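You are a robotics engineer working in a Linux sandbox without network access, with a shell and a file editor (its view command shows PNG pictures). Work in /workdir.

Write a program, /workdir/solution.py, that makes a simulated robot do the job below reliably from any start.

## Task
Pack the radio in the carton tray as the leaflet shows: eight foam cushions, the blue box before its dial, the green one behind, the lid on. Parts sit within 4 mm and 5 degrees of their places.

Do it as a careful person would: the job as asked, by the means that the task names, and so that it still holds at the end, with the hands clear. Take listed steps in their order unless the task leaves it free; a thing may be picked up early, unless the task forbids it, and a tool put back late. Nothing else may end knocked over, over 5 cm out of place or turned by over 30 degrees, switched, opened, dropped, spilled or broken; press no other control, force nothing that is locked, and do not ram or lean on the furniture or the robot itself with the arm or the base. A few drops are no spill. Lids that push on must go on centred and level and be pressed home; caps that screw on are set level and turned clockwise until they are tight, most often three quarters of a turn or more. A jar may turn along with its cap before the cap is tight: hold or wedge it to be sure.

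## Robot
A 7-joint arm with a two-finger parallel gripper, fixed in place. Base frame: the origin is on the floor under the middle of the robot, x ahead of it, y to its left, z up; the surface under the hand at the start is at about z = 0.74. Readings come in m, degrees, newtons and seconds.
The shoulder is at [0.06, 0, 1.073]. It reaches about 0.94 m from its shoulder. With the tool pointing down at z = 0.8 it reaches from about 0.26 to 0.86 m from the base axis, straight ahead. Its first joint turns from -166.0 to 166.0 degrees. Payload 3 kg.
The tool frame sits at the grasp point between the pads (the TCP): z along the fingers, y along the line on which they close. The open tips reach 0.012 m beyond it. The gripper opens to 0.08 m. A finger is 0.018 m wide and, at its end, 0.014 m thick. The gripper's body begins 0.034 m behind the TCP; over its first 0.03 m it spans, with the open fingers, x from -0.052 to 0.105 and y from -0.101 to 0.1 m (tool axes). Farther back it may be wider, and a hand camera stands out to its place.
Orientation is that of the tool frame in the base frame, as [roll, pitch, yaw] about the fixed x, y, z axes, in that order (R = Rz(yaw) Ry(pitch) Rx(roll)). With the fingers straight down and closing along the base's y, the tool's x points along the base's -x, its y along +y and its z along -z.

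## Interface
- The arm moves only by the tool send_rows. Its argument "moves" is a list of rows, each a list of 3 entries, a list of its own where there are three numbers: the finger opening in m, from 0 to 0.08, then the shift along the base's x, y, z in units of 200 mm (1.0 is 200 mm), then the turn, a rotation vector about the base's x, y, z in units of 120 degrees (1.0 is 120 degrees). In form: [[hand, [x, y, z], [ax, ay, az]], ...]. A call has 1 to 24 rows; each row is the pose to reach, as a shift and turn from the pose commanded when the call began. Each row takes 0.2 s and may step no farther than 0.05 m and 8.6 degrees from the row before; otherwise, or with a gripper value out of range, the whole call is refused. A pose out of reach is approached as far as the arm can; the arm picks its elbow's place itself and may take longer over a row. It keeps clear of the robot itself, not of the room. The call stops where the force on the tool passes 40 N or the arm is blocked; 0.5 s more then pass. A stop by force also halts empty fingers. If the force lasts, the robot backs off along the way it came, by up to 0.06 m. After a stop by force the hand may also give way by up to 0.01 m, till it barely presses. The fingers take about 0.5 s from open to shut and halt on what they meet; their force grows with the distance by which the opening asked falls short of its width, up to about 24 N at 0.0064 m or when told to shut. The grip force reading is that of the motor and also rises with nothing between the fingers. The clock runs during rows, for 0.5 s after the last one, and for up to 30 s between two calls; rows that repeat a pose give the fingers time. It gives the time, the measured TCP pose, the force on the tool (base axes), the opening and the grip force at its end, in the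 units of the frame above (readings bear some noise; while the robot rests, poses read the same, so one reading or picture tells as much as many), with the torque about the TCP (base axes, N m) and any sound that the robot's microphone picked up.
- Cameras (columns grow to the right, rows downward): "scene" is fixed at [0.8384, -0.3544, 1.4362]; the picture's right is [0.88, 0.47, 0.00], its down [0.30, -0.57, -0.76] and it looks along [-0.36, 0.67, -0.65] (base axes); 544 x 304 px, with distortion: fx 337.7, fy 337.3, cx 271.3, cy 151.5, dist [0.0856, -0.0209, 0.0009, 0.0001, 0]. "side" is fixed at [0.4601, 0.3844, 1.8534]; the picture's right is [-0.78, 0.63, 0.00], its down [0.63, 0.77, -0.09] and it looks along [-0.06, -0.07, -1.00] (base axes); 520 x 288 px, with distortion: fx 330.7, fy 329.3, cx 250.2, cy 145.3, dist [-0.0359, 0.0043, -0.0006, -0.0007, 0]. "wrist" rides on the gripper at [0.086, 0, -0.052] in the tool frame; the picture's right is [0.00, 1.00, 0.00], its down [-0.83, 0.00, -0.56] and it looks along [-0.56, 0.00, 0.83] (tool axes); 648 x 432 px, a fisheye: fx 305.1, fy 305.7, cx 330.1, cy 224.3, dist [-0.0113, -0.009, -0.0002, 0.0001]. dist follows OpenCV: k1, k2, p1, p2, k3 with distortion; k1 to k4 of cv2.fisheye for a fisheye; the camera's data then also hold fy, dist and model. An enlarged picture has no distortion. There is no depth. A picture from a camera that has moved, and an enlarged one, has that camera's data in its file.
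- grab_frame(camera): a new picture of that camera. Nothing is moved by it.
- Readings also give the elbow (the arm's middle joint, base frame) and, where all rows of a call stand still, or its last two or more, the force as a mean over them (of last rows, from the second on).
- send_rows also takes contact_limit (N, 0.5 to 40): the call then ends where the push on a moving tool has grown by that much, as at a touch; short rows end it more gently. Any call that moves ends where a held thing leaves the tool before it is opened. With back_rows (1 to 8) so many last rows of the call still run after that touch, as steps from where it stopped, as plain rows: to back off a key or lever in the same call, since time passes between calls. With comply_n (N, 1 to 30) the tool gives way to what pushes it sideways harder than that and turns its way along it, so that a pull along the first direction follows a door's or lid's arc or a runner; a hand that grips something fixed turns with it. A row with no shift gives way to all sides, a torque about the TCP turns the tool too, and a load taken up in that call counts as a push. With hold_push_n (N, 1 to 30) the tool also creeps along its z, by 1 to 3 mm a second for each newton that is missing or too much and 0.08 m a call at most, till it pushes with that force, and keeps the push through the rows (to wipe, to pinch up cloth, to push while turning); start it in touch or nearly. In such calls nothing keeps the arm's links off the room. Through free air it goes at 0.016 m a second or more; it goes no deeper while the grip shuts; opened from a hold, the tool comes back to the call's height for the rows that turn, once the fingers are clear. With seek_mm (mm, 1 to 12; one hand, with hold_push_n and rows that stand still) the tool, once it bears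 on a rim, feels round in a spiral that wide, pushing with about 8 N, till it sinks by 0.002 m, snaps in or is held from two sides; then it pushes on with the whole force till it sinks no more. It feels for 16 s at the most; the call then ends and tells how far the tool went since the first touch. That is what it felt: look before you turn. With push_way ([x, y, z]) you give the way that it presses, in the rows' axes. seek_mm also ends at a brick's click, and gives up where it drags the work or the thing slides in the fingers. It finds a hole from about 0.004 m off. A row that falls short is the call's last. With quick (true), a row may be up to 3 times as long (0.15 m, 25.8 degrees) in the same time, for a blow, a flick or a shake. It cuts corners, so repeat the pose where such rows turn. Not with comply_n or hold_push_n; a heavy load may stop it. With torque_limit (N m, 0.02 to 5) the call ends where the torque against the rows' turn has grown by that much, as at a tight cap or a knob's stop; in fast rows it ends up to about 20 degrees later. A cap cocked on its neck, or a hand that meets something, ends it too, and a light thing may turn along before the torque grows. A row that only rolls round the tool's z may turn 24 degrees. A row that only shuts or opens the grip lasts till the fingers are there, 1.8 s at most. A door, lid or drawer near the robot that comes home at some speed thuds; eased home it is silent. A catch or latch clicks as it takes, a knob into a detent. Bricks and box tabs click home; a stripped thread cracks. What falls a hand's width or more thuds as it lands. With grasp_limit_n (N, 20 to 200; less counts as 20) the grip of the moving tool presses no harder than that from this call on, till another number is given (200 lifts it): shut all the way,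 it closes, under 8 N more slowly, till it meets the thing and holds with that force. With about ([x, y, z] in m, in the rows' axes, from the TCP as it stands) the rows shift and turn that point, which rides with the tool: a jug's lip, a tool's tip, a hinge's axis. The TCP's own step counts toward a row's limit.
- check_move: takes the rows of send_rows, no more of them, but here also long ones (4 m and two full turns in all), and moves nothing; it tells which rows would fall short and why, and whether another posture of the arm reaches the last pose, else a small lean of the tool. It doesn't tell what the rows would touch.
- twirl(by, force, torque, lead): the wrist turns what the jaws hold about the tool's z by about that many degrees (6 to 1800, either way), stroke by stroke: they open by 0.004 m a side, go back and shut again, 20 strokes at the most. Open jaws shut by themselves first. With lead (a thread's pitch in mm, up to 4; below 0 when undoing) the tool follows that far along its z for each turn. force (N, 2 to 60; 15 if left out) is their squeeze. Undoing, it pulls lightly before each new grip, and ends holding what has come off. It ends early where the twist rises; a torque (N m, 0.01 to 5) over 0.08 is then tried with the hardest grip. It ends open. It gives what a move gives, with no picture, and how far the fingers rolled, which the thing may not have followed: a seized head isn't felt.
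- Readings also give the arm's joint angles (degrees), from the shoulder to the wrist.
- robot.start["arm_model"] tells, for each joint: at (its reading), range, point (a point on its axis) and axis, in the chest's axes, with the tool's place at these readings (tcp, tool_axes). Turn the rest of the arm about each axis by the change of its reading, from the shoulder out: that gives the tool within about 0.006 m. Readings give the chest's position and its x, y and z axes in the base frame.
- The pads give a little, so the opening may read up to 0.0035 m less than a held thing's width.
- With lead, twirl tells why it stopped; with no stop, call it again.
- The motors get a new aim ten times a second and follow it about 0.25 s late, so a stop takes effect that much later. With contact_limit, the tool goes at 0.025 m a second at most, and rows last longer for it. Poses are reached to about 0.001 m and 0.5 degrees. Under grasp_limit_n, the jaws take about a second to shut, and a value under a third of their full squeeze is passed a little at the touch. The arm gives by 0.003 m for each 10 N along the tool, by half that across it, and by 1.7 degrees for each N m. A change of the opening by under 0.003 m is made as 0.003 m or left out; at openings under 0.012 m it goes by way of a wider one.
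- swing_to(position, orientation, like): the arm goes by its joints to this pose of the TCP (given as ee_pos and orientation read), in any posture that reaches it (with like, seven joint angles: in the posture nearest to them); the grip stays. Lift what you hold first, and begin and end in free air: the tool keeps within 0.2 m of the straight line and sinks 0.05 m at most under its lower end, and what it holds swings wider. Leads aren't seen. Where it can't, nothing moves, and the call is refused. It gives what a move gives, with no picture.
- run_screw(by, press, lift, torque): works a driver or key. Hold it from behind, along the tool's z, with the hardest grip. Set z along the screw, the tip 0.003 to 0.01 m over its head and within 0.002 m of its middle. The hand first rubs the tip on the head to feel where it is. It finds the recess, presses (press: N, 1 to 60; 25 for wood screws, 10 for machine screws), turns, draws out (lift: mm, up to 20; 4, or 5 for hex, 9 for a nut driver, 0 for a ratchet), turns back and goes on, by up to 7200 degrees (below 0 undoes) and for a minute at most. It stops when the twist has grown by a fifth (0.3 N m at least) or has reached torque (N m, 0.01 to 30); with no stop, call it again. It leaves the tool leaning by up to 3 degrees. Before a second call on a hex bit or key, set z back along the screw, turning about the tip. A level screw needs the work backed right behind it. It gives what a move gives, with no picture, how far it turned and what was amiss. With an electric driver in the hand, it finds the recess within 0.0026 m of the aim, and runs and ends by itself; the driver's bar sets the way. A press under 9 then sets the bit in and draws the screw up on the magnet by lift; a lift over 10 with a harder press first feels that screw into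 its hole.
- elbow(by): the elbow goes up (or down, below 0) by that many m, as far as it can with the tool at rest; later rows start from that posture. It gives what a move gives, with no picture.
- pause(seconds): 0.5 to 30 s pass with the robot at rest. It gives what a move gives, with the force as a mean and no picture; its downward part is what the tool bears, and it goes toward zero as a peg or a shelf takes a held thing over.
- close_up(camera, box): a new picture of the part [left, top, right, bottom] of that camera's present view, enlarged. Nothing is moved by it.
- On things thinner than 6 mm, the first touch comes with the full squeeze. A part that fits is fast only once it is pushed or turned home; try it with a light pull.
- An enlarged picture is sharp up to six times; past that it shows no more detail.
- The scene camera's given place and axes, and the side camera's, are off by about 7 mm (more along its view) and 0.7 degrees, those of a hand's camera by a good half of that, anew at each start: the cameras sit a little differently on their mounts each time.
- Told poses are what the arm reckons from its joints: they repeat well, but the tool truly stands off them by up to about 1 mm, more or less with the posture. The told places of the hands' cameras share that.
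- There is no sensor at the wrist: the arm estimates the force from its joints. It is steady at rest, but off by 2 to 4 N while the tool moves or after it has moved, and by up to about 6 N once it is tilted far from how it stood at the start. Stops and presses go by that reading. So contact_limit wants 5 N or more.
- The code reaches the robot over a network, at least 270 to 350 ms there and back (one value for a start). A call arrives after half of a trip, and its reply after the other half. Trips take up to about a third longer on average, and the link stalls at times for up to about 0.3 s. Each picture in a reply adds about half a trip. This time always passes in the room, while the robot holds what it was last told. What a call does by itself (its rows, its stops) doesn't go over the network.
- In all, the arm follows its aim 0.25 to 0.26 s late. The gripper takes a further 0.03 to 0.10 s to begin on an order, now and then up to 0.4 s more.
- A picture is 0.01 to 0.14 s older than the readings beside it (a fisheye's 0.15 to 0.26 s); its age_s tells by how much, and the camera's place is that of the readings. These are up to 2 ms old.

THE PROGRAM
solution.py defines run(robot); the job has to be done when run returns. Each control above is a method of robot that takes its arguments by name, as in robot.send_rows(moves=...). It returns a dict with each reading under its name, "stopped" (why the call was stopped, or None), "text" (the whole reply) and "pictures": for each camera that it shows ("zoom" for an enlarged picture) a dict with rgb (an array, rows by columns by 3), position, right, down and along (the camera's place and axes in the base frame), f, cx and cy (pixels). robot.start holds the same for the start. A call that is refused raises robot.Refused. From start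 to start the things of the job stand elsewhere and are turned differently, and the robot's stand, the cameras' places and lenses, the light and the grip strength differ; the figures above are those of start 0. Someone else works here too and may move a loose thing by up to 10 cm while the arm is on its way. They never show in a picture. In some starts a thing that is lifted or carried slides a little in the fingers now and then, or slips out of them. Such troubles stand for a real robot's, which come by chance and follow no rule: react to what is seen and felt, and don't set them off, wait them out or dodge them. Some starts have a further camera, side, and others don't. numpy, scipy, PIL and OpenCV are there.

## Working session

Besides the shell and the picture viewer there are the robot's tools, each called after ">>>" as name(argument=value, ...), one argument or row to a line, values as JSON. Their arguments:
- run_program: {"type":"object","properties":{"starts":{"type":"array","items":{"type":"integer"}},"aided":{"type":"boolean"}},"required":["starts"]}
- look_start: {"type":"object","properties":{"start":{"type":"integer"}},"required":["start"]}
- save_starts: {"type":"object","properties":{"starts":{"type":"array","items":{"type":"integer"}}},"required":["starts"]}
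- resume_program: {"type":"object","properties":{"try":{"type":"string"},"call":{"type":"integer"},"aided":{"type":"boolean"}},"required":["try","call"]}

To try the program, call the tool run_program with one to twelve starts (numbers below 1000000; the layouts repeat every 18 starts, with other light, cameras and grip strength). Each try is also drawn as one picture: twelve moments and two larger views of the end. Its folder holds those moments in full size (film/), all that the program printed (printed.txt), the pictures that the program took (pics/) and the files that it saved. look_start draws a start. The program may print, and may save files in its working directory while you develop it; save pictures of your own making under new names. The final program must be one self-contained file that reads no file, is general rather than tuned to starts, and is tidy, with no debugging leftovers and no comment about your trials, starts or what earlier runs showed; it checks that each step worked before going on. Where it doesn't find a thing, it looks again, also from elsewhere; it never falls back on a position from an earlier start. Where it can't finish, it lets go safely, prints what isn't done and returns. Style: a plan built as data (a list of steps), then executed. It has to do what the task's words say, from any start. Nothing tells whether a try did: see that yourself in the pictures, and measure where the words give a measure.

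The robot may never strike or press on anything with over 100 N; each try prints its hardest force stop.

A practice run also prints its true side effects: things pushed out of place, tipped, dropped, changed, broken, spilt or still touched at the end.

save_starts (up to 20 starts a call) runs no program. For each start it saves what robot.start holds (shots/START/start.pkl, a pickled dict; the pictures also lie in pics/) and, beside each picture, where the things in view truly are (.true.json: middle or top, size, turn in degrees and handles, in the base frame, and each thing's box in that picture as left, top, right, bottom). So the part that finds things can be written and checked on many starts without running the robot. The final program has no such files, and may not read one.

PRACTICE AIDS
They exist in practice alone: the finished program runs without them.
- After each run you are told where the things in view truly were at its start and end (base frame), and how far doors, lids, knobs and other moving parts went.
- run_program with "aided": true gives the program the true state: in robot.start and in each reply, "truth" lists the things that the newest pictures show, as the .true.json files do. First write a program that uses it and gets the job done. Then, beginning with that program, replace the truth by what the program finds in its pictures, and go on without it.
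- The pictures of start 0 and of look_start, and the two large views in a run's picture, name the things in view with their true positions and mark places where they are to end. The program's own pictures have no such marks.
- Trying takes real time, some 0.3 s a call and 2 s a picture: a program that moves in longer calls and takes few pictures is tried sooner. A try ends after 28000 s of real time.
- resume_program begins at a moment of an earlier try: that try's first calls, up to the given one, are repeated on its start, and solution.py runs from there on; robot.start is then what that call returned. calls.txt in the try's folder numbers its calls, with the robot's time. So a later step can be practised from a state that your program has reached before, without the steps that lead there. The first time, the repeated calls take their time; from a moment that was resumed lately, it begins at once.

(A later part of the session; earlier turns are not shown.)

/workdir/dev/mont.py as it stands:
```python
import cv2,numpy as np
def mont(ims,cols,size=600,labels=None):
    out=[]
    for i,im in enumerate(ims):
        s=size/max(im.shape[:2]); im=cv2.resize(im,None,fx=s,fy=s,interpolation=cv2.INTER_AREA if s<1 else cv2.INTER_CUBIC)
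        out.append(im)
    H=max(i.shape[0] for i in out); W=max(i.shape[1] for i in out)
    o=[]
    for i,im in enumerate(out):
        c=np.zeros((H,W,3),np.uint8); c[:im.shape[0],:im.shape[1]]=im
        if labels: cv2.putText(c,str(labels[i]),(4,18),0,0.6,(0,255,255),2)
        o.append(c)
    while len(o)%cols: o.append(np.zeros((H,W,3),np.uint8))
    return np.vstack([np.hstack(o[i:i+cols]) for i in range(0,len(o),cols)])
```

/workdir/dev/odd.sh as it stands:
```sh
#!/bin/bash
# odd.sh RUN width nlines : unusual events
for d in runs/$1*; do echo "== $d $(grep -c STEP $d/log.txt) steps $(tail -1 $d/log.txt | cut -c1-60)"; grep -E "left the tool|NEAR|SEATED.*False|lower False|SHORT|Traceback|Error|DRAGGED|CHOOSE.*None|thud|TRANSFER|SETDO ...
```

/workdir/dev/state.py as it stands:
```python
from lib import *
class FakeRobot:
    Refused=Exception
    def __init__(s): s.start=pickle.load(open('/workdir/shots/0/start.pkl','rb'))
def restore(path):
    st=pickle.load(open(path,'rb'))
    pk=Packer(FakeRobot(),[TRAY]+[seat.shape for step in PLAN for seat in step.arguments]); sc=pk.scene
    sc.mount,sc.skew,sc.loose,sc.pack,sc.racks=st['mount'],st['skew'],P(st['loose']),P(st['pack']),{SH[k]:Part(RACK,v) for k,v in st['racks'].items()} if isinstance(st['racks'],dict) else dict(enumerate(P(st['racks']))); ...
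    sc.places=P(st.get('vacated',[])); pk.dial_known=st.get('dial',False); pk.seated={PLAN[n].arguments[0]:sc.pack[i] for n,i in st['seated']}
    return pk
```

>>> run_program(
  starts=[49,50,51,52,53,54],
  aided=true,
)

```text
start 49: the program ran to its end; ended at 1175 s after 488 calls; force stops 0; side effects: none; picture: runs/034_start49/film.png
truly, at the start (base frame, m): shallow carton tray middle [0.537, 0.369, 0.757], turned 61.0 degrees; foam cushion cap middle [0.102, 0.6, 0.777], turned -43.0 degrees; foam cushion cap middle [0.17, 0.538, 0.777], turned 47.0 degrees; foam cushion cap middle [0.237, 0.475, 0.777], turned 137.0 degrees; foam cushion cap middle [0.305, 0.548, 0.777], turned -133.0 degrees; foam cushion cap middle [0.238, 0.611, 0.777], turned 179.0 degrees; foam cushion cap middle [0.17, 0.674, 0.777], turned -87.0 degrees; foam cushion cap middle [0.306, 0.684, 0.777], turned 5.0 degrees; foam cushion cap middle [0.373, 0.622, 0.777], turned 91.0 degrees; red table radio middle [0.593, 0.109, 0.802], turned 125.0 degrees; blue lead box middle [0.695, 0.009, 0.811], turned 44.0 degrees; green aerial box middle [0.725, -0.023, 0.811], turned 44.0 degrees; carton lid with a handle middle [0.769, 0.191, 0.773], turned -46.0 degrees; board for foam cushions middle [0.251, 0.626, 0.744], turned -43.0 degrees
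truly, at the end (base frame, m): shallow carton tray middle [0.538, 0.368, 0.757], turned 62.0 degrees; foam cushion cap middle [0.464, 0.328, 0.772], turned -28.0 degrees; foam cushion cap middle [0.531, 0.452, 0.772], turned -118.0 degrees; foam cushion cap middle [0.612, 0.409, 0.772], turned 152.0 degrees; foam cushion cap middle [0.544, 0.284, 0.772], turned 62.0 degrees; foam cushion cap middle [0.611, 0.408, 0.842], turned 152.0 degrees; foam cushion cap middle [0.544, 0.284, 0.842], turned 106.0 degrees; foam cushion cap middle [0.464, 0.327, 0.842], turned 22.0 degrees; foam cushion cap middle [0.531, 0.451, 0.842], turned -73.0 degrees; red table radio middle [0.537, 0.367, 0.815], turned -118.0 degrees; blue lead box middle [0.482, 0.399, 0.804], turned 62.0 degrees; green aerial box middle [0.595, 0.338, 0.804], turned 62.0 degrees; carton lid with a handle middle [0.538, 0.367, 0.872], turned 62.0 degrees; board for the radio middle [0.722, 0.132, 0.755], turned -46.0 degrees; leaflet for the packed radio middle [0.714, 0.571, 0.873], turned -47.0 degrees

start 50: the program ran to its end; ended at 1446 s after 597 calls; force stops 0; side effects: none; picture: runs/034_start50/film.png
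truly, at the start (base frame, m): shallow carton tray middle [0.512, 0.435, 0.757], turned 136.0 degrees; foam cushion cap middle [0.089, 0.585, 0.777], turned -38.0 degrees; foam cushion cap middle [0.161, 0.528, 0.777], turned 52.0 degrees; foam cushion cap middle [0.234, 0.472, 0.777], turned 142.0 degrees; foam cushion cap middle [0.296, 0.55, 0.777], turned -128.0 degrees; foam cushion cap middle [0.223, 0.607, 0.777], turned -176.0 degrees; foam cushion cap middle [0.15, 0.664, 0.777], turned -82.0 degrees; foam cushion cap middle [0.284, 0.686, 0.777], turned 10.0 degrees; foam cushion cap middle [0.357, 0.629, 0.777], turned 96.0 degrees; red table radio middle [0.571, 0.156, 0.802], turned -50.0 degrees; blue lead box middle [0.647, 0.065, 0.811], turned 40.0 degrees; green aerial box middle [0.676, 0.032, 0.811], turned 40.0 degrees; carton lid with a handle middle [0.734, 0.243, 0.773], turned -50.0 degrees; board for the radio middle [0.683, 0.187, 0.755], turned -50.0 degrees
truly, at the end (base frame, m): shallow carton tray middle [0.51, 0.437, 0.757], turned 137.0 degrees; foam cushion cap middle [0.531, 0.355, 0.772], turned 47.0 degrees; foam cushion cap middle [0.427, 0.452, 0.772], turned 47.0 degrees; foam cushion cap middle [0.49, 0.519, 0.772], turned -133.0 degrees; foam cushion cap middle [0.531, 0.356, 0.842], turned 137.0 degrees; foam cushion cap middle [0.593, 0.422, 0.842], turned -172.0 degrees; foam cushion cap middle [0.428, 0.453, 0.842], turned -11.0 degrees; foam cushion cap middle [0.491, 0.519, 0.842], turned -95.0 degrees; foam cushion cap middle [0.593, 0.422, 0.772], turned 137.0 degrees; red table radio middle [0.511, 0.438, 0.815], turned 137.0 degrees; blue lead box middle [0.555, 0.485, 0.804], turned 137.0 degrees; green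 aerial box middle [0.466, 0.39, 0.804], turned 137.0 degrees; carton lid with a handle middle [0.511, 0.438, 0.872], turned 137.0 degrees; board for foam cushions middle [0.235, 0.623, 0.744], turned -38.0 degrees; leaflet for the packed radio middle [0.691, 0.611, 0.873], turned -48.0 degrees; board for the radio middle [0.683, 0.187, 0.755], turned -50.0 degrees

start 51: the program ran to its end; ended at 926 s after 394 calls; force stops 0; side effects: none; picture: runs/034_start51/film.png
truly, at the start (base frame, m): shallow carton tray middle [0.718, 0.01, 0.757], turned -72.0 degrees; foam cushion cap middle [0.599, 0.414, 0.777], turned -89.0 degrees; foam cushion cap middle [0.601, 0.322, 0.777], turned 1.0 degrees; foam cushion cap middle [0.602, 0.23, 0.777], turned 91.0 degrees; foam cushion cap middle [0.702, 0.231, 0.777], turned -179.0 degrees; foam cushion cap middle [0.701, 0.323, 0.777], turned 133.0 degrees; foam cushion cap middle [0.699, 0.415, 0.777], turned -133.0 degrees; foam cushion cap middle [0.801, 0.325, 0.777], turned -41.0 degrees; foam cushion cap middle [0.802, 0.233, 0.777], turned 45.0 degrees; red table radio middle [0.613, -0.24, 0.802], turned 66.0 degrees; blue lead box middle [0.607, -0.414, 0.811], turned -2.0 degrees; green aerial box middle [0.605, -0.458, 0.811], turned -2.0 degrees; carton lid with a handle middle [0.789, -0.34, 0.773], turned -92.0 degrees; board for the radio middle [0.714, -0.348, 0.755], turned -92.0 degrees
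truly, at the end (base frame, m): shallow carton tray middle [0.719, 0.011, 0.757], turned -71.0 degrees; foam cushion cap middle [0.698, -0.071, 0.772], turned 19.0 degrees; foam cushion cap middle [0.653, 0.064, 0.772], turned -71.0 degrees; foam cushion cap middle [0.74, 0.092, 0.772], turned -161.0 degrees; foam cushion cap middle [0.785, -0.041, 0.772], turned 109.0 degrees; foam cushion cap middle [0.698, -0.071, 0.842], turned 67.0 degrees; foam cushion cap middle [0.741, 0.092, 0.842], turned -124.0 degrees; foam cushion cap middle [0.785, -0.042, 0.842], turned 154.0 degrees; foam cushion cap middle [0.654, 0.063, 0.842], turned -25.0 degrees; red table radio middle [0.719, 0.01, 0.815], turned -72.0 degrees; blue lead box middle [0.659, -0.009, 0.804], turned 108.0 degrees; green aerial box middle [0.78, 0.032, 0.804], turned -72.0 degrees; carton lid with a handle middle [0.72, 0.01, 0.872], turned -72.0 degrees; board for the radio middle [0.714, -0.348, 0.755], turned -92.0 degrees; leaflet for the packed radio middle [1.015, -0.116, 0.873], turned -89.0 degrees

start 52: the program ran to its end; ended at 2243 s after 771 calls; force stops 3, the hardest at 40 N; side effects: cushion on the floor; picture: runs/034_start52/film.png
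truly, at the start (base frame, m): shallow carton tray middle [0.633, 0.4, 0.757], turned -44.0 degrees; foam cushion cap middle [0.286, 0.572, 0.777], turned -51.0 degrees; foam cushion cap middle [0.344, 0.5, 0.777], turned 39.0 degrees; foam cushion cap middle [0.402, 0.429, 0.777], turned 129.0 degrees; foam cushion cap middle [0.479, 0.492, 0.777], turned -141.0 degrees; foam cushion cap middle [0.421, 0.564, 0.777], turned 171.0 degrees; foam cushion cap middle [0.363, 0.635, 0.777], turned -95.0 degrees; foam cushion cap middle [0.499, 0.627, 0.777], turned -3.0 degrees; foam cushion cap middle [0.557, 0.555, 0.777], turned 83.0 degrees; red table radio middle [0.706, 0.138, 0.802], turned -28.0 degrees; blue lead box middle [0.827, 0.042, 0.811], turned 45.0 degrees; green aerial box middle [0.858, 0.011, 0.811], turned 45.0 degrees; carton lid with a handle middle [0.898, 0.226, 0.773], turned -45.0 degrees
truly, at the end (base frame, m): shallow carton tray middle [0.634, 0.373, 0.757], turned -41.0 degrees; foam cushion cap middle [0.658, 0.291, 0.772], turned 49.0 degrees; foam cushion cap middle [0.551, 0.385, 0.772], turned -41.0 degrees; foam cushion cap middle [0.611, 0.453, 0.772], turned -131.0 degrees; foam cushion cap middle [0.718, 0.361, 0.772], turned 139.0 degrees; foam cushion cap middle [0.471, 0.463, 0.025], turned 24.0 degrees; foam cushion cap middle [0.725, 0.135, 0.777], turned -101.0 degrees; foam cushion cap middle [0.661, 0.56, 0.765], turned -79.0 degrees; foam cushion cap middle [0.817, 0.384, 0.768], turned -85.0 degrees; red table radio middle [0.634, 0.371, 0.815], turned 139.0 degrees; blue lead box middle [0.678, 0.422, 0.804], turned 139.0 degrees; green aerial box middle [0.59, 0.324, 0.804], turned 139.0 degrees; carton lid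 with a handle middle [0.898, 0.226, 0.773], turned -45.0 degrees; board for the radio middle [0.852, 0.166, 0.755], turned -45.0 degrees; leaflet for the packed radio middle [0.845, 0.607, 0.873], turned -44.0 degrees; board for foam cushions middle [0.437, 0.576, 0.744], turned -51.0 degrees
Stopped because the step 'high cushion 1' keeps failing. Not done: high cushion 1, high cushion 2, high cushion 3, high cushion 4, lid

start 53: the program ran to its end; ended at 1560 s after 584 calls; force stops 0; side effects: none; picture: runs/034_start53/film.png
truly, at the start (base frame, m): shallow carton tray middle [0.521, 0.489, 0.757], turned -9.0 degrees; foam cushion cap middle [0.106, 0.692, 0.777], turned -53.0 degrees; foam cushion cap middle [0.161, 0.618, 0.777], turned 37.0 degrees; foam cushion cap middle [0.216, 0.545, 0.777], turned 127.0 degrees; foam cushion cap middle [0.296, 0.605, 0.777], turned -143.0 degrees; foam cushion cap middle [0.241, 0.678, 0.777], turned 169.0 degrees; foam cushion cap middle [0.186, 0.752, 0.777], turned -97.0 degrees; foam cushion cap middle [0.321, 0.739, 0.777], turned -5.0 degrees; foam cushion cap middle [0.376, 0.665, 0.777], turned 81.0 degrees; red table radio middle [0.588, 0.209, 0.802], turned -53.0 degrees; blue lead box middle [0.659, 0.114, 0.811], turned 37.0 degrees; green aerial box middle [0.685, 0.079, 0.811], turned 37.0 degrees; carton lid with a handle middle [0.755, 0.285, 0.773], turned -53.0 degrees
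truly, at the end (base frame, m): shallow carton tray middle [0.519, 0.489, 0.757], turned -9.0 degrees; foam cushion cap middle [0.582, 0.434, 0.772], turned 81.0 degrees; foam cushion cap middle [0.442, 0.455, 0.772], turned 82.0 degrees; foam cushion cap middle [0.455, 0.545, 0.772], turned -99.0 degrees; foam cushion cap middle [0.596, 0.524, 0.772], turned -98.0 degrees; foam cushion cap middle [0.639, 0.422, 0.778], turned -126.0 degrees; foam cushion cap middle [0.442, 0.456, 0.842], turned -77.0 degrees; foam cushion cap middle [0.456, 0.546, 0.842], turned -80.0 degrees; foam cushion cap middle [0.595, 0.524, 0.842], turned -88.0 degrees; red table radio middle [0.519, 0.49, 0.815], turned 171.0 degrees; blue lead box middle [0.527, 0.554, 0.804], turned -9.0 degrees; green aerial box middle [0.507, 0.426, 0.804], turned -9.0 degrees; carton lid with a handle middle [0.675, 0.406, 0.798], turned -108.0 degrees
Stopped because no cushion is to be seen. Not done: high cushion 4, lid

start 54: the program ran to its end; ended at 943 s after 394 calls; force stops 0; side effects: none; picture: runs/034_start54/film.png
truly, at the start (base frame, m): shallow carton tray middle [0.51, 0.381, 0.757], turned 83.0 degrees; foam cushion cap middle [0.125, 0.545, 0.777], turned -43.0 degrees; foam cushion cap middle [0.192, 0.483, 0.777], turned 47.0 degrees; foam cushion cap middle [0.26, 0.421, 0.777], turned 137.0 degrees; foam cushion cap middle [0.328, 0.494, 0.777], turned -133.0 degrees; foam cushion cap middle [0.26, 0.556, 0.777], turned 179.0 degrees; foam cushion cap middle [0.193, 0.619, 0.777], turned -87.0 degrees; foam cushion cap middle [0.328, 0.63, 0.777], turned 5.0 degrees; foam cushion cap middle [0.396, 0.567, 0.777], turned 91.0 degrees; red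 table radio middle [0.565, 0.143, 0.802], turned 37.0 degrees; blue lead box middle [0.682, 0.042, 0.811], turned 44.0 degrees; green aerial box middle [0.712, 0.01, 0.811], turned 44.0 degrees; carton lid with a handle middle [0.757, 0.224, 0.773], turned -46.0 degrees; board for foam cushions middle [0.274, 0.571, 0.744], turned -43.0 degrees; leaflet for the packed radio middle [0.694, 0.586, 0.873], turned -46.0 degrees
truly, at the end (base frame, m): shallow carton tray middle [0.509, 0.38, 0.757], turned 83.0 degrees; foam cushion cap middle [0.455, 0.315, 0.772], turned -7.0 degrees; foam cushion cap middle [0.471, 0.456, 0.772], turned -97.0 degrees; foam cushion cap middle [0.562, 0.445, 0.772], turned 173.0 degrees; foam cushion cap middle [0.546, 0.304, 0.772], turned 83.0 degrees; foam cushion cap middle [0.472, 0.455, 0.842], turned -96.0 degrees; foam cushion cap middle [0.456, 0.315, 0.842], turned 47.0 degrees; foam cushion cap middle [0.562, 0.445, 0.842], turned -148.0 degrees; foam cushion cap middle [0.546, 0.305, 0.842], turned 134.0 degrees; red table radio middle [0.509, 0.38, 0.815], turned 83.0 degrees; blue lead box middle [0.572, 0.375, 0.804], turned 84.0 degrees; green aerial box middle [0.444, 0.388, 0.804], turned 84.0 degrees; carton lid with a handle middle [0.509, 0.38, 0.872], turned 83.0 degrees; board for the radio middle [0.71, 0.165, 0.755], turned -46.0 degrees; leaflet for the packed radio middle [0.694, 0.586, 0.873], turned -46.0 degrees
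```

```bash
cd /workdir && for s in 49 50 51 54; do dev/odd.sh 034_start$s 150 18; done | grep -v "w 0.04[789]"
```

```text
== runs/034_start49 21 steps [486 1174s] END real 1263 cpu 166
[193 439s] STOP MEDDLE the held thing left the tool [595.3 338.8 975.1] F [-0.6, 0.2, 0.2] w 0.0269
[201 454s] NEAR [595. 339. 926.] [('shallo', [538, 368, 757], 0), ('foam c', [612, 409, 772], 0), ('foam c', [544, 284, 772], 0), ('red ta', [538, 369
[269 613s] STOP MEDDLE the held thing left the tool [446.2 361.8 937.1] F [0.2, 1.7, 0.7] w 0.0679
[277 628s] NEAR [445. 360. 911.] [('shallo', [538, 368, 757], 0), ('foam c', [463, 328, 772], 0), ('foam c', [531, 453, 772], 0), ('foam c', [544, 284
[304 707s] NEAR [307. 685. 777.] [('foam c', [361, 617, 777], 90)]
[349 825s] STOP MEDDLE the held thing left the tool [462.8 459.  936.3] F [-1.4, 0.7, 1.8] w 0.0679
[357 839s] NEAR [462. 457. 910.] [('shallo', [538, 368, 757], 0), ('foam c', [464, 328, 772], 0), ('foam c', [531, 452, 772], 0), ('foam c', [368, 413
[391 928s] CHOOSE low (-70.1, 45.1, 52, 270) None
[391 928s] TRANSFER low [368. 414. 768.] -> low lean 0 head 34
[398 960s] SETDOWN [301.6 544.7 750. ] lean 0 head -124
[414 995s] CHOOSE low (-70.1, 45.1, 52, 270) None
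[414 995s] TRANSFER low [303. 546. 776.] -> high lean 55 head 54
[421 1027s] SETDOWN [301.6 544.7 750. ] lean 35 head 26
[486 1174s] SCORE low 1.1/0,0.5/0,0.3/0,1.3/0 high 1.4,1.3,0.1,1.3 radio 1.4/0 blue  1.5/0 green 0.7/0 lid 1.0/0
== runs/034_start50 25 steps [595 1445s] END real 1531 cpu 216
[47 124s] STOP MEDDLE the held thing left the tool [385.9 535.1 871. ] F [0.5, 1.4, -1.2] w 0.0297
[55 140s] NEAR [364. 534. 849.] [('foam c', [337, 593, 777], 90)]
[118 281s] STOP MEDDLE the held thing left the tool [424.3 475.3 871.1] F [-0.2, 1.3, -2.1] w 0.0304
[126 295s] NEAR [432. 455. 849.] [('shallo', [512, 438, 757], 0), ('foam c', [330, 442, 768], 90), ('foam c', [492, 519, 772], 0)]
[212 487s] STOP MEDDLE the held thing left the tool [647.1  63.6 975. ] F [0.4, 0.2, -1.9] w 0.0266
[220 502s] NEAR [647.  63. 926.] [('blue l', [647, 66, 811], 0), ('green ', [676, 32, 811], 0)]
[236 548s] STOP row 4: the held thing left the tool [647.1  64.1 896. ] F [0.3, 0.9, -2.0] w 0.0055
[244 563s] NEAR [647.  65. 847.] [('blue l', [648, 67, 811], 0), ('green ', [676, 32, 811], 0)]
[273 632s] SEATED False blue (0, -64.5, -18, 0)
[277 643s] SEATED False blue (0, -64.5, -18, 0)
[338 770s] NEAR [360. 622. 775.] [('foam c', [337, 593, 777], 90), ('foam c', [284, 686, 777], 90)]
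[352 811s] STOP row 4: the held thing left the tool [284.7 683.9 836.3] F [1.2, 1.7, -3.1] w 0.0
[360 825s] NEAR [285. 685. 810.] [('foam c', [337, 593, 777], 90), ('foam c', [223, 607, 777], 90), ('foam c', [259, 672, 777], 90)]
[450 1057s] CHOOSE low (-70.1, 45.1, 52, 270) None
[450 1057s] TRANSFER low [338. 592. 776.] -> high lean 55 head 61
[456 1087s] SETDOWN [295.9 546.6 750. ] lean 35 head -0
[460 1097s] STOP MEDDLE the held thing left the tool [297.3 544.5 873.2] F [1.5, 1.7, -3.1] w 0.068
[469 1114s] NEAR [296. 547. 845.] []
== runs/034_start51 16 steps [392 925s] END real 1019 cpu 103
[159 368s] CHOOSE blue (0, -64.5, -18, 0) None
[159 368s] TRANSFER blue [ 607. -415.  811.] -> blue lean 0 head -100
[166 399s] SETDOWN [705.4 239.4 750. ] lean 0 head 26
[354 842s] STOP MEDDLE the held thing left the tool [ 788.2 -340.4  926.8] F [-1.4, -1.9, 0.2] w 0.0279
[362 855s] NEAR [ 788. -341.  896.] [('carton', [789, -339, 773], 0)]
[392 925s] SCORE low 0.7/0,1.1/0,1.3/0,0.7/0 high 0.6,2.0,1.0,1.6 radio 1.0/1 blue  1.9/1 green 0.6/1 lid 1.4/1
== runs/034_start54 16 steps [392 942s] END real 1039 cpu 118
[218 502s] STOP MEDDLE the held thing left the tool [552.1 304.5 936.8] F [0.5, 0.0, 0.1] w 0.068
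[226 518s] NEAR [552. 302. 911.] [('shallo', [509, 380, 757], 0), ('foam c', [455, 315, 772], 0), ('foam c', [546, 305, 772], 0), ('foam c', [532, 331
[296 706s] STOP MEDDLE the held thing left the tool [321.4 535.7 936.4] F [-0.7, -0.4, 1.8] w 0.0683
[304 722s] NEAR [320. 537. 910.] [('foam c', [304, 602, 777], 90)]
[334 803s] SEATED False blue (0, -64.5, -18, 0)
[392 942s] SCORE low 0.5/0,1.0/0,1.4/0,0.3/0 high 1.1,1.3,1.3,1.1 radio 0.0/0 blue  3.3/1 green 0.6/1 lid 0.0/0
```

```bash
cd /workdir && dev/odd.sh 034_start52 170 70 | grep -v "w 0.04[789]"
```

```text
== runs/034_start52 33 steps [760 2241s] END real 2490 cpu 763
[48 128s] STOP MEDDLE the held thing left the tool [718.6 360.7 861. ] F [-0.3, -0.2, 0.6] w 0.0301
[56 142s] NEAR [712. 381. 838.] [('shallo', [633, 400, 757], 0), ('foam c', [689, 405, 772], 0)]
[147 341s] NEAR [284. 572. 776.] [('foam c', [333, 532, 777], 0), ('foam c', [363, 635, 777], 90)]
[256 587s] CHOOSE high (-70.1, -45.1, 52, 0) None
[256 587s] TRANSFER high [555. 557. 777.] -> high lean 10 head 35
[263 612s] SETDOWN [478.6 497.  750. ] lean 10 head 94
[357 834s] SEATED False green (0, 64.5, -18, 180)
[376 879s] STOP MEDDLE the held thing left the tool [645.3 313.5 937. ] F [-0.8, -0.1, 2.1] w 0.0685
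[424 1044s] NEAR [647. 312. 911.] [('shallo', [632, 401, 757], 0), ('foam c', [652, 318, 772], 0), ('foam c', [715, 385, 772], 0), ('foam c', [615, 367, 880], 90), ('foam
[431 1094s] SEATED False green (0, 64.5, -18, 180)
[436 1105s] SEATED False green (0, 64.5, -18, 180)
[443 1121s] STOP row 2: the force on the tool passed its limit at 40 N (the readings are from after the stop) [577.  348.1 916.1] F [0.4, -1.8, 4.7] w 0.0269
[457 1154s] STOP row 2: the force on the tool passed its limit at 40 N (the readings are from after the stop) [578.4 350.7 913.2] F [0.9, -0.1, 2.6] w 0.0269
[471 1186s] STOP row 2: the force on the tool passed its limit at 40 N (the readings are from after the stop) [587.  359.2 912.7] F [1.5, 0.2, 4.5] w 0.0266
[483 1217s] STOP  [584.9 358.2 916.3] F [0.6, -0.6, 0.5] w 0.0269 heard: thud
[493 1240s] FINDPACK [632.1 375.2 756.8]
[501 1263s] FINDPACK [632.1 375.3 756.8]
[505 1276s] SEATED False high (-70.1, -45.1, 52, 0)
[510 1288s] SEATED False high (-70.1, -45.1, 52, 0)
[510 1288s] SEATED False high (70.1, -45.1, 52, 90)
[515 1301s] SEATED False high (70.1, -45.1, 52, 90)
[515 1301s] SEATED False high (70.1, 45.1, 52, 180)
[520 1313s] SEATED False high (70.1, 45.1, 52, 180)
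[531 1337s] NEAR [716. 362. 842.] [('shallo', [634, 373, 757], 0), ('foam c', [657, 292, 772], 0), ('foam c', [718, 361, 772], 0), ('foam c', [817, 384, 768], 90), ('red 
[545 1380s] NEAR [610. 454. 842.] [('shallo', [634, 373, 757], 0), ('foam c', [551, 385, 772], 0), ('foam c', [611, 454, 772], 0), ('foam c', [658, 565, 765], 125), ('red
[599 1593s] NEAR [550. 385. 842.] [('shallo', [634, 373, 757], 0), ('foam c', [551, 385, 772], 0), ('foam c', [611, 454, 772], 0), ('foam c', [471, 463, 25], 125), ('red 
[618 1674s] CHOOSE high (-70.1, -45.1, 52, 0) None
[618 1674s] DRAGGED from high [656.2 566.6 765.6] tilt 54
[622 1703s] DRAGGED to [586.2 568.4 765.6] lean 15
[676 1889s] NEAR [586. 568. 766.] [('foam c', [611, 454, 772], 0), ('foam c', [658, 565, 765], 125)]
[687 1951s] CHOOSE high (-70.1, -45.1, 52, 0) None
[687 1951s] DRAGGED from high [656.3 566.9 765.2] tilt 54
[692 1982s] DRAGGED to [621.2 547.8 765.2] lean 30
[700 2001s] CHOOSE high (-70.1, -45.1, 52, 0) None
[700 2001s] DRAGGED from high [657.9 566.2 765.4] tilt 55
[705 2033s] DRAGGED to [622.8 547.2 765.4] lean 30
[713 2052s] CHOOSE high (-70.1, -45.1, 52, 0) None
[713 2052s] DRAGGED from high [658.5 566.4 765.2] tilt 55
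[718 2084s] DRAGGED to [623.3 547.3 765.2] lean 30
[726 2104s] CHOOSE high (-70.1, -45.1, 52, 0) None
[726 2104s] DRAGGED from high [660.9 565.6 765.5] tilt 55
[731 2135s] DRAGGED to [625.7 546.7 765.5] lean 30
[739 2154s] CHOOSE high (-70.1, -45.1, 52, 0) None
[739 2154s] DRAGGED from high [663.9 565.2 765.3] tilt 55
[743 2182s] DRAGGED to [628.6 546.3 765.3] lean 15
[751 2202s] CHOOSE high (-70.1, -45.1, 52, 0) None
[751 2202s] DRAGGED from high [661.3 562.8 765.3] tilt 55
[755 2230s] DRAGGED to [622.4 553.7 765.3] lean 15
[759 2239s] PRINT Stopped because the step 'high cushion 1' keeps failing. Not done: high cushion 1, high cushion 2, high cushion 3, high cushion 4, lid
[760 2241s] SCORE low 1.0/0,0.8/0,1.4/0,0.4/0,754.9/25T125,170.7/30,117.3/38T125,101.9/44 radio 2.0/0 blue  1.4/0 green 1.4/0 lid 318.0/4
```

```bash
cd /workdir && cat dev/part.sh; dev/part.sh 034_start52 350 445 190; cat dev/show.py
```

```text
#!/bin/bash
awk -v a=$2 -v b=$3 '{n=substr($1,2)+0} n>=a&&n<=b' /workdir/runs/$1/log.txt | grep -v "  err" | sed -E 's/^\[([0-9]+) [0-9]+s\] +/\1 /; s/ +/ /g' | cut -c1-${4:-170}
357 v104+105 see_group trayx11 0.73/1582 moved [-0.4 -1.2 -0.1][ 0.1 -0.4 -0.1] vs [-1.6 0.8 -0.3] yaw -1.0 tilt 0.4/0
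357 v104+105 see_group radiox4 0.76/837 moved [-0.6 -0.8 -0.2][-0.2 -0.2 0.2] vs [-1.3 1.6 -0.3] yaw -0.8 tilt 0.3/0
357 v104+105 is_seated bluex1 0.85/77 moved [ 0.8 0.5 -0.1][-0. -0. 0.1] vs [-1.2 0.8 -0.4] yaw -0.1 tilt 0.0/0
357 v104+105 is_seated greenx1 0.81/155 moved [-1.3 -0.5 -0.1][0. 0. 0.2] vs [-2.6 1.8 -0.4] yaw 0.2 tilt 0.1/0
357 SEATED False green (0, 64.5, -18, 180)
362 v106+107 is_seated greenx1 0.86/161 moved [ 0.4 -0.6 0.3][0.1 0.1 0.3] vs [-1.5 0.5 0. ] yaw 0.3 tilt 0.1/0
362 v104+105 is_seated highx1 0.76/224 moved [-0.9 -0.4 -0.6][-0.1 0.2 0.5] vs [-1.7 1.2 -0.9] yaw 5.6 tilt 0.2/90
362 v104+105 is_seated highx1 0.77/215 moved [ 0.1 -0.2 0.1][-0.1 0.2 0.1] vs [-0.8 1.6 -0.2] yaw -2.8 tilt 0.2/90
362 v104+105 is_seated highx1 0.80/270 moved [-0.1 -0. 0.1][0.2 0.1 0.2] vs [-2.2 2.5 -0.2] yaw -3.7 tilt 0.2/90
362 STEP 17 high cushion 4
367 v108+109 inspect highx1 0.77/299 moved [ 3.4 -2.5 11.2][ 0.5 -0.5 0.8] vs [-1.6 0.9 -0. ] yaw 23.8 tilt 0.7/90
367 v108+109 inspect highx1 0.76/299 moved [-0.2 -0.2 0. ][ 0.1 -0.2 -0.1] vs [-1.6 0.9 -0. ] yaw 23.7 tilt 0.2/90
367 CHOOSE high (-70.1, 45.1, 52, 270) ((0, 2, 41), 'head 19 pitch 0')
370 v110 pick highx1 0.86/116 moved [-0.6 0.3 0.1][ 0. 0.1 -0. ] vs [-2.2 0.8 0.1] yaw 23.7 tilt 0.2/90
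373 fingers 0 -> 27.0 F [-0.1 0.1 4.4]
376 STOP MEDDLE the held thing left the tool [645.3 313.5 937. ] F [-0.8, -0.1, 2.1] w 0.0685
385 v111+112+113 see_group trayx11 0.66/2189 moved [ 0.3 -0.7 -0.1][-0.2 -0.3 -0. ] vs [-1. 1.6 -0.3] yaw -1.1 tilt 0.4/0
385 v111+112+113 search_round highx1 0.12/315 moved [11.7 11.4 -4.6][ -1.8 1.5 -93.7] vs [ 35.6 -29.5 -42.9] yaw -29.5 tilt 2.1/90
385 v111+112+113 adopt highx1 0.00/57 moved [-0.7 22.1 -1.7][-1.7 0.1 5.3] vs [ 2.6 100.2 -0.5] yaw 4.5 tilt 1.7/0
385 discover 1 [('lid', [897, 233, 753], 0)] missing {'cushion': 1}
398 v114+115+116+117+118+119 adopt highx1 0.41/37 moved [-30.5 -13.9 -1. ][ 0.8 -2.4 6.7] vs [27.7 50.2 0.2] yaw 5.8 tilt 2.5/0
398 discover 1 [('lid', [897, 233, 753], 0)] missing {'cushion': 1}
414 discover 1 [('lid', [897, 233, 753], 0)] missing {'cushion': 1}
424 discover 1 [('lid', [897, 233, 753], 0)] missing {'cushion': 1}
424 NEAR [647. 312. 911.] [('shallo', [632, 401, 757], 0), ('foam c', [652, 318, 772], 0), ('foam c', [715, 385, 772], 0), ('foam c', [615, 367, 880], 90), ('foam c', [715, 384, 842], 90), (
430 elbow JOINTS [2.4, 25.0, 29.8, 102.2, -4.2, 51.0, -59.2] [0.257, 0.0489, 1.3289]
431 v133+134 see_group trayx11 0.63/1605 moved [-0. 1.2 -0.1][ 0. -0.3 0.2] vs [-2. 0.5 -0.3] yaw -0.9 tilt 0.3/0
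431 v133+134 see_group radiox4 0.63/852 moved [-0.3 -0.2 -0.2][-0.1 -0.2 -0. ] vs [-1.5 1.3 -0.3] yaw -0.7 tilt 0.2/0
431 v133+134 is_seated bluex1 0.85/79 moved [-0.5 -0.2 -0.1][-0. -0. -0.2] vs [-1.3 0.5 -0.4] yaw -0.1 tilt 0.0/0
431 v133+134 is_seated greenx1 0.72/218 moved [-0.6 -6.1 -0.2][ 0.5 -0.1 -0.2] vs [-4. -1. -0.5] yaw 0.3 tilt 0.5/4
431 SEATED False green (0, 64.5, -18, 180)
436 v135+136 is_seated greenx1 0.73/220 moved [ 0.4 -5.5 -0.4][ 0.4 -0.1 -0.2] vs [-2.8 -1.2 -0.7] yaw 0.3 tilt 0.4/4
436 SEATED False green (0, 64.5, -18, 180)
436 v133+134 is_seated highx1 0.65/225 moved [-0.1 -0. -0.4][-0.1 0.2 0.1] vs [-1.8 1. -0.7] yaw 6.9 tilt 0.2/90
436 v133+134 is_seated highx1 0.74/210 moved [-0.1 0. -0. ][-0.1 0.1 0. ] vs [-0.9 1.2 -0.3] yaw -0.7 tilt 0.2/90
436 v133+134 is_seated highx1 0.67/276 moved [0. 0. 0.2][ 0.1 0. -0.1] vs [-2.3 2. -0.1] yaw -0.8 tilt 0.1/90
436 STEP 18 green box
440 v137+138 inspect greenx1 0.83/165 moved [-0.4 0.6 0.5][ 3.8 0. -0.4] vs [-1.6 1.2 0.1] yaw 0.0 tilt 3.8/4
440 CHOOSE green (0, 64.5, -18, 180) ((0, 0, 111), 'head 57 pitch 0')
442 v139 pick greenx1 0.87/76 moved [ 0.2 -0.8 0.3][0.2 0. 0.4] vs [-2.1 0.3 0.4] yaw 0.5 tilt 4.0/5
443 STOP row 2: the force on the tool passed its limit at 40 N (the readings are from after the stop) [577. 348.1 916.1] F [0.4, -1.8, 4.7] w 0.0269
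from lib import *
# show.py run [cols] n[:fitindex|:b (before)|:r raw] ...
R=views(sys.argv[1]); ims=[]; A=sys.argv[2:]
for a in A:
    n,_,m=a.partition(':'); r=R[int(n)]; v=mkview(r); parts=[]; oth=[]
    if m!='r':
        for f in r['fits']:
            ps=P(f['parts'] if m=='b' else f['found'])
            parts=[q for q in parts if all(norm(q.middle-p.middle)>0.012 or q.shape is not p.shape for p in ps)]+ps
            oth=P(f['others'])
        oth=[q for q in oth if all(norm(q.middle-p.middle)>0.03 or q.shape is not p.shape for p in parts)]
    ims.append(draw(v,parts,1,parts+oth))
cv2.imwrite('v/a.png',mont(ims,min(3,len(ims)),648,A))
```

```bash
cd /workdir && python dev/show.py 034_start52 111:r 112:r 113:r 133:r 137:r 139:r; grep -h "NEAR \[647" runs/034_start52/log.txt | cut -c1-500
```

```text
[424 1044s] NEAR [647. 312. 911.] [('shallo', [632, 401, 757], 0), ('foam c', [652, 318, 772], 0), ('foam c', [715, 385, 772], 0), ('foam c', [615, 367, 880], 90), ('foam c', [715, 384, 842], 90), ('red ta', [632, 400, 815], 0), ('green ', [583, 353, 804], 4)]
```

View /workdir/v/a.png

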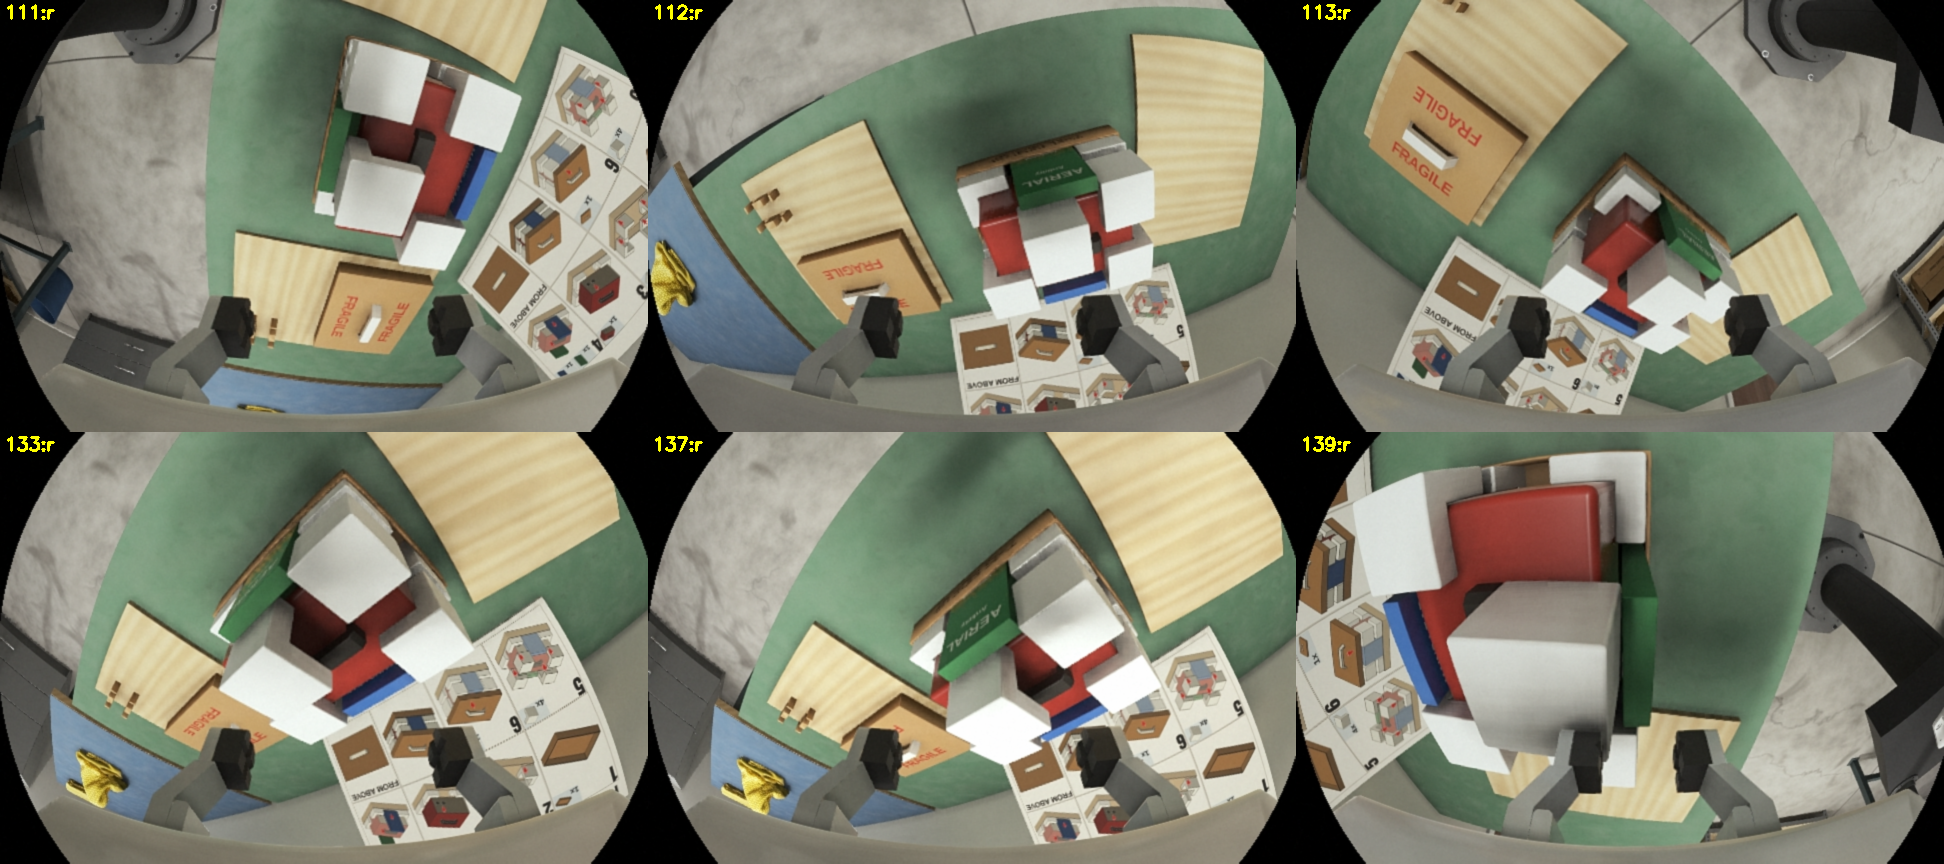

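```bash
cd /workdir && dev/part.sh 034_start52 612 712 150 | grep -v -E "see_group|is_seated|discover|adopt"; dev/odd.sh 034_start53 230 40 | grep -v "w 0.04[789]"
```

```text
614 STEP 26 high cushion 1
618 v215+216 inspect highx1 0.72/269 moved [-0.1 -1.2 1.2][-0.7 -0.2 -0.3] vs [-1.8 1.6 0.6] yaw -15.2 tilt 54.3/125
618 CHOOSE high (-70.1, -45.1, 52, 0) None
618 DRAGGED from high [656.2 566.6 765.6] tilt 54
620 STOP row 2: touch [657. 566.8 826.1] F [2.2, -1.4, 1.5] w 0.0
622 DRAGGED to [586.2 568.4 765.6] lean 15
626 STEP 27 high cushion 1
630 v219+220 inspect highx1 0.00/233 moved [ 1.4 -2. 1.8][-0.3 -6.1 -2.2] vs [-71.9 3.5 3.5] yaw -13.0 tilt 50.4/125
676 NEAR [586. 568. 766.] [('foam c', [611, 454, 772], 0), ('foam c', [658, 565, 765], 125)]
682 elbow JOINTS [-2.3, 24.7, 31.0, 105.4, -3.7, 49.2, -65.4] [0.2581, 0.0351, 1.3309]
683 STEP 28 high cushion 1
687 v245+246 inspect highx1 0.75/232 moved [0.4 0.2 0.6][ 1. -0.6 0.6] vs [-1.7 1.9 0.2] yaw -44.7 tilt 54.5/125
687 CHOOSE high (-70.1, -45.1, 52, 0) None
687 DRAGGED from high [656.3 566.9 765.2] tilt 54
690 STOP row 2: touch [657.1 567.7 826.7] F [2.0, 0.5, -0.4] w 0.0
692 DRAGGED to [621.2 547.8 765.2] lean 30
696 STEP 29 high cushion 1
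700 v249+250 inspect highx1 0.71/232 moved [ 31.3 -24.9 7.7][ 0.3 0.9 -0.8] vs [-1.1 1.2 0.4] yaw -45.0 tilt 54.9/125
700 CHOOSE high (-70.1, -45.1, 52, 0) None
700 DRAGGED from high [657.9 566.2 765.4] tilt 55
703 STOP row 2: touch [658.3 566.3 827. ] F [2.4, 0.1, 3.3] w 0.0
705 DRAGGED to [622.8 547.2 765.4] lean 30
709 STEP 30 high cushion 1
== runs/034_start53 21 steps [576 1559s] END real 1763 cpu 458
[48 131s] STOP MEDDLE the held thing left the tool [517.8 558.7 880.4] F [-0.6, 0.3, 0.0] w 0.0304
[56 147s] NEAR [498. 566. 858.] [('shallo', [521, 489, 757], 0), ('foam c', [462, 644, 773], 83)]
[119 294s] STOP MEDDLE the held thing left the tool [370.5 518.6 870.2] F [-0.3, 0.2, -1.7] w 0.0304
[127 310s] NEAR [390. 509. 848.] [('foam c', [345, 449, 768], 90), ('foam c', [458, 547, 772], 0)]
[241 574s] STOP MEDDLE the held thing left the tool [656.1 195.7 974.4] F [-0.5, -0.9, -0.1] w 0.0267
[249 589s] NEAR [656. 196. 926.] [('green ', [681, 130, 811], 3)]
[345 822s] STOP MEDDLE the held thing left the tool [298.1 634.  936.2] F [-0.1, 0.8, -0.4] w 0.0673
[354 840s] NEAR [297. 635. 910.] [('foam c', [257, 629, 777], 90)]
[389 936s] CHOOSE low (-70.1, 45.1, 52, 270) None
[389 936s] TRANSFER low [257. 630. 777.] -> high lean 55 head 88
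[396 967s] SETDOWN [295.9 606.7 750. ] lean 35 head -17
[449 1095s] STOP MEDDLE the held thing left the tool [638.2 411.1 928.8] F [-1.0, -0.6, -1.1] w 0.0281
[470 1139s] NEAR [638. 411. 900.] [('foam c', [582, 434, 772], 0), ('foam c', [596, 524, 772], 90), ('foam c', [639, 422, 778], 160), ('foam c', [595, 524, 842], 90), ('carton', [675, 406, 798], 19)]
[475 1164s] SEATED False high (-70.1, 45.1, 52, 270)
[479 1176s] SEATED False high (-70.1, 45.1, 52, 270)
[529 1351s] NEAR [580. 435. 842.] [('shallo', [519, 489, 757], 0), ('foam c', [582, 434, 772], 0), ('foam c', [596, 524, 772], 90), ('foam c', [639, 422, 778], 160), ('foam c', [595, 524, 842], 90), ('red ta', [519, 490, 815], 0),
[575 1527s] PRINT Stopped because no cushion is to be seen. Not done: high cushion 4, lid
[576 1559s] SCORE low 1.6/0,0.5/1,1.2/0,0.8/1,58.4/27T160 high 1.4,0.5,1.5 radio 1.0/0 blue  2.3/0 green 2.2/0 lid 191.6/9T19
```

```bash
cd /workdir && cat dev/lib.py; sed -n 1,30p dev/t13.py; nproc; ls runs | grep -E "^0(2[2-9]|3)" | tr '\n' ' '
```

```text
import sys,pickle,time,glob,json
sys.path.insert(0,'/workdir/dev')
from mont import mont
exec(''.join(open(f).read() for f in sorted(glob.glob('/workdir/src/*.py'))))
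np.set_printoptions(precision=2,suppress=True,linewidth=170)
KIND={'shallow carton tray':TRAY,'red table radio':RADIO,'blue lead box':BLUE_BOX,'green aerial box':GREEN_BOX,'carton lid with a handle':LID}
def true_parts(T):
    out=[]
    for x in T:
        if x['name']=='foam cushion cap':
            if x['tilt']<45: sh,yaw=LOW_CAP,x['yaw']
            else: sh,yaw=HIGH_CAP,x['yaw']+HIGH_OFF
        elif x['name'] in KIND: sh,yaw=KIND[x['name']],x['yaw']
        else: continue
        out.append(Part(sh,upright(x['centre'][0],x['centre'][1],x['foot_top_z'][0],yaw*DEG)))
    return out
HIGH_OFF=45
def draw(view,parts,scale=2,others=None,hand=False):
    im=cv2.resize(view.rgb.clip(0,255).astype(np.uint8)[...,::-1],None,fx=scale,fy=scale,interpolation=cv2.INTER_CUBIC)
    for p in parts:
        s=sights_of([view],[p],[q for q in (others or parts) if q is not p])
        if not s: continue
        s=s[0]; a=s.agreement()
        for u,v in zip(s.pixels,a): cv2.circle(im,tuple(((u+0.5)*scale-0.5).round().astype(int).tolist()),1 if scale<2 else 2,(0,255,0) if v>0.4 else (0,0,255),-1)
    if hand:
        e=edges_of(view.hand,0.002)
        for u in view.project(apply(view.tool,e.points)): cv2.circle(im,tuple(((u+0.5)*scale-0.5).round().astype(int).tolist()),1,(255,255,0),-1)
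    return im
def load(s):
    d=pickle.load(open(f'/workdir/runs/008_start{s}/set.pkl','rb'))
    st=d['start']; tool=pose(st['ee_pos'],Rotation.from_euler('xyz',st['orientation'],degrees=True).as_rotvec())
    return d,inv(tool)@told_pose(d['startcam'])
def diff(a,b,period=2*np.pi):
    return np.r_[(a[:3,3]-b[:3,3])/MM,wrap(yaw_of(a)-yaw_of(b),period)/DEG,lean_of(a)/DEG]
def truth(s):
    t={}
    for c in ('scene','wrist','side'):
        try: L=json.load(open(f'/workdir/shots/{s}/pics/000_{c}.true.json'))['things']
        except FileNotFoundError: continue
        for x in L: t[(x['name'],tuple(x['centre']))]=x
    return list(t.values())
SH=dict(zip('tray radio lid low high blue green blueflat blueedge greenflat greenedge rack'.split(),SHAPES+[RACK])); NAME={v:k for k,v in SH.items()}
SH.update({'cushion that opens upward':LOW_CAP,'cushion that opens downward':HIGH_CAP,'blue box':BLUE_BOX,'green box':GREEN_BOX})
def views(run):
    run=glob.glob(f'/workdir/runs/{run}*')[0] if not run.startswith('/') else run
    return {r['n']:r for r in pickle.load(open(run+'/views.pkl','rb'))}
def mkview(r): return View(dict(r['pic'],rgb=cv2.imdecode(r['png'],1)),r['opening'],r['mount'],r['skew'])
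def P(l): return [Part(SH[n],p.copy()) for n,p in l]
from state import *
def scene_of(s):
    pk=Packer(FakeRobot(),[TRAY]+[seat.shape for step in PLAN for seat in step.arguments]); sc=pk.scene
    parts=true_parts(truth(s)); sc.pack=[p for p in parts if p.shape is TRAY]; sc.loose=[p for p in parts if p.shape is not TRAY]
    sc.places=[Part(p.shape,levelled(p.pose,BOARD_Z)) for p in sc.loose]
    sc.travel=lambda g: True; sc.look=lambda: [1]
    sc.locate=lambda name,order: min([p for p in sc.loose if p.shape.name==name],key=order)
    return pk
if __name__=='__main__':
  for s in range(18):
    pk=scene_of(s); sc=pk.scene; out=[f'{len(sc.loose)} tray r={norm(sc.pack[0].middle[:2]-SHOULDER[:2]):.2f}']
    tray=sc.pack[0]
    out.append('st%d'%len([v for turn,d,p in STATIONS for v in sc.look_at(tray.middle,d,[bearing(tray.middle)+turn*DEG],[p])]))
    for step in PLAN:
        if not step.arguments: continue
        seat=step.arguments[0]
        try: part=pk.next_part(seat)
        except ValueError: out.append('?'); continue
        nv=len(sc.look_round(part.middle,0.12+norm(part.shape.size),yaw_of(part.pose)+45*DEG))
        middle=np.mean([p.middle for p in sc.pack],axis=0)
        nv2=len(sc.look_round(middle,0.28,yaw_of(sc.pack[0].pose)+45*DEG,(-10,-20,0,-30)))
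        c=pk.choose(part,seat,sc.obstacles(part))
        out.append(f"{step.name[:2]}{'' if nv==2 and nv2==2 else f'(v{nv}{nv2})'}{'X' if not c else round(lean_of(part.pose@c.stance@c.grip)/DEG)}")
        sc.loose.remove(part); pk.note_seated(seat)
    print(s,' '.join(out),flush=True)
2
022_start10 022_start11 022_start12 022_start13 022_start14 022_start16 022_start17 022_start20 022_start21 022_start23 022_start24 022_start9 023_start24 024_start0 024_start12 024_start13 024_start16 024_start7 024_start9 025_start0 026_start0 027_start0 028_start1 028_start10 028_start2 028_start3 028_start4 028_start5 028_start6 028_start8 029_start22 029_start25 029_start27 029_start28 029_start29 029_start33 029_start34 029_start38 030_start34 031_start36 031_start37 031_start39 031_start40 031_start41 031_start42 031_start43 031_start44 031_start45 031_start46 031_start47 031_start48 032_start49 032_start50 032_start51 032_start52 032_start53 032_start54 032_start55 032_start56 033_start58 034_start49 034_start50 034_start51 034_start52 034_start53 034_start54 
```

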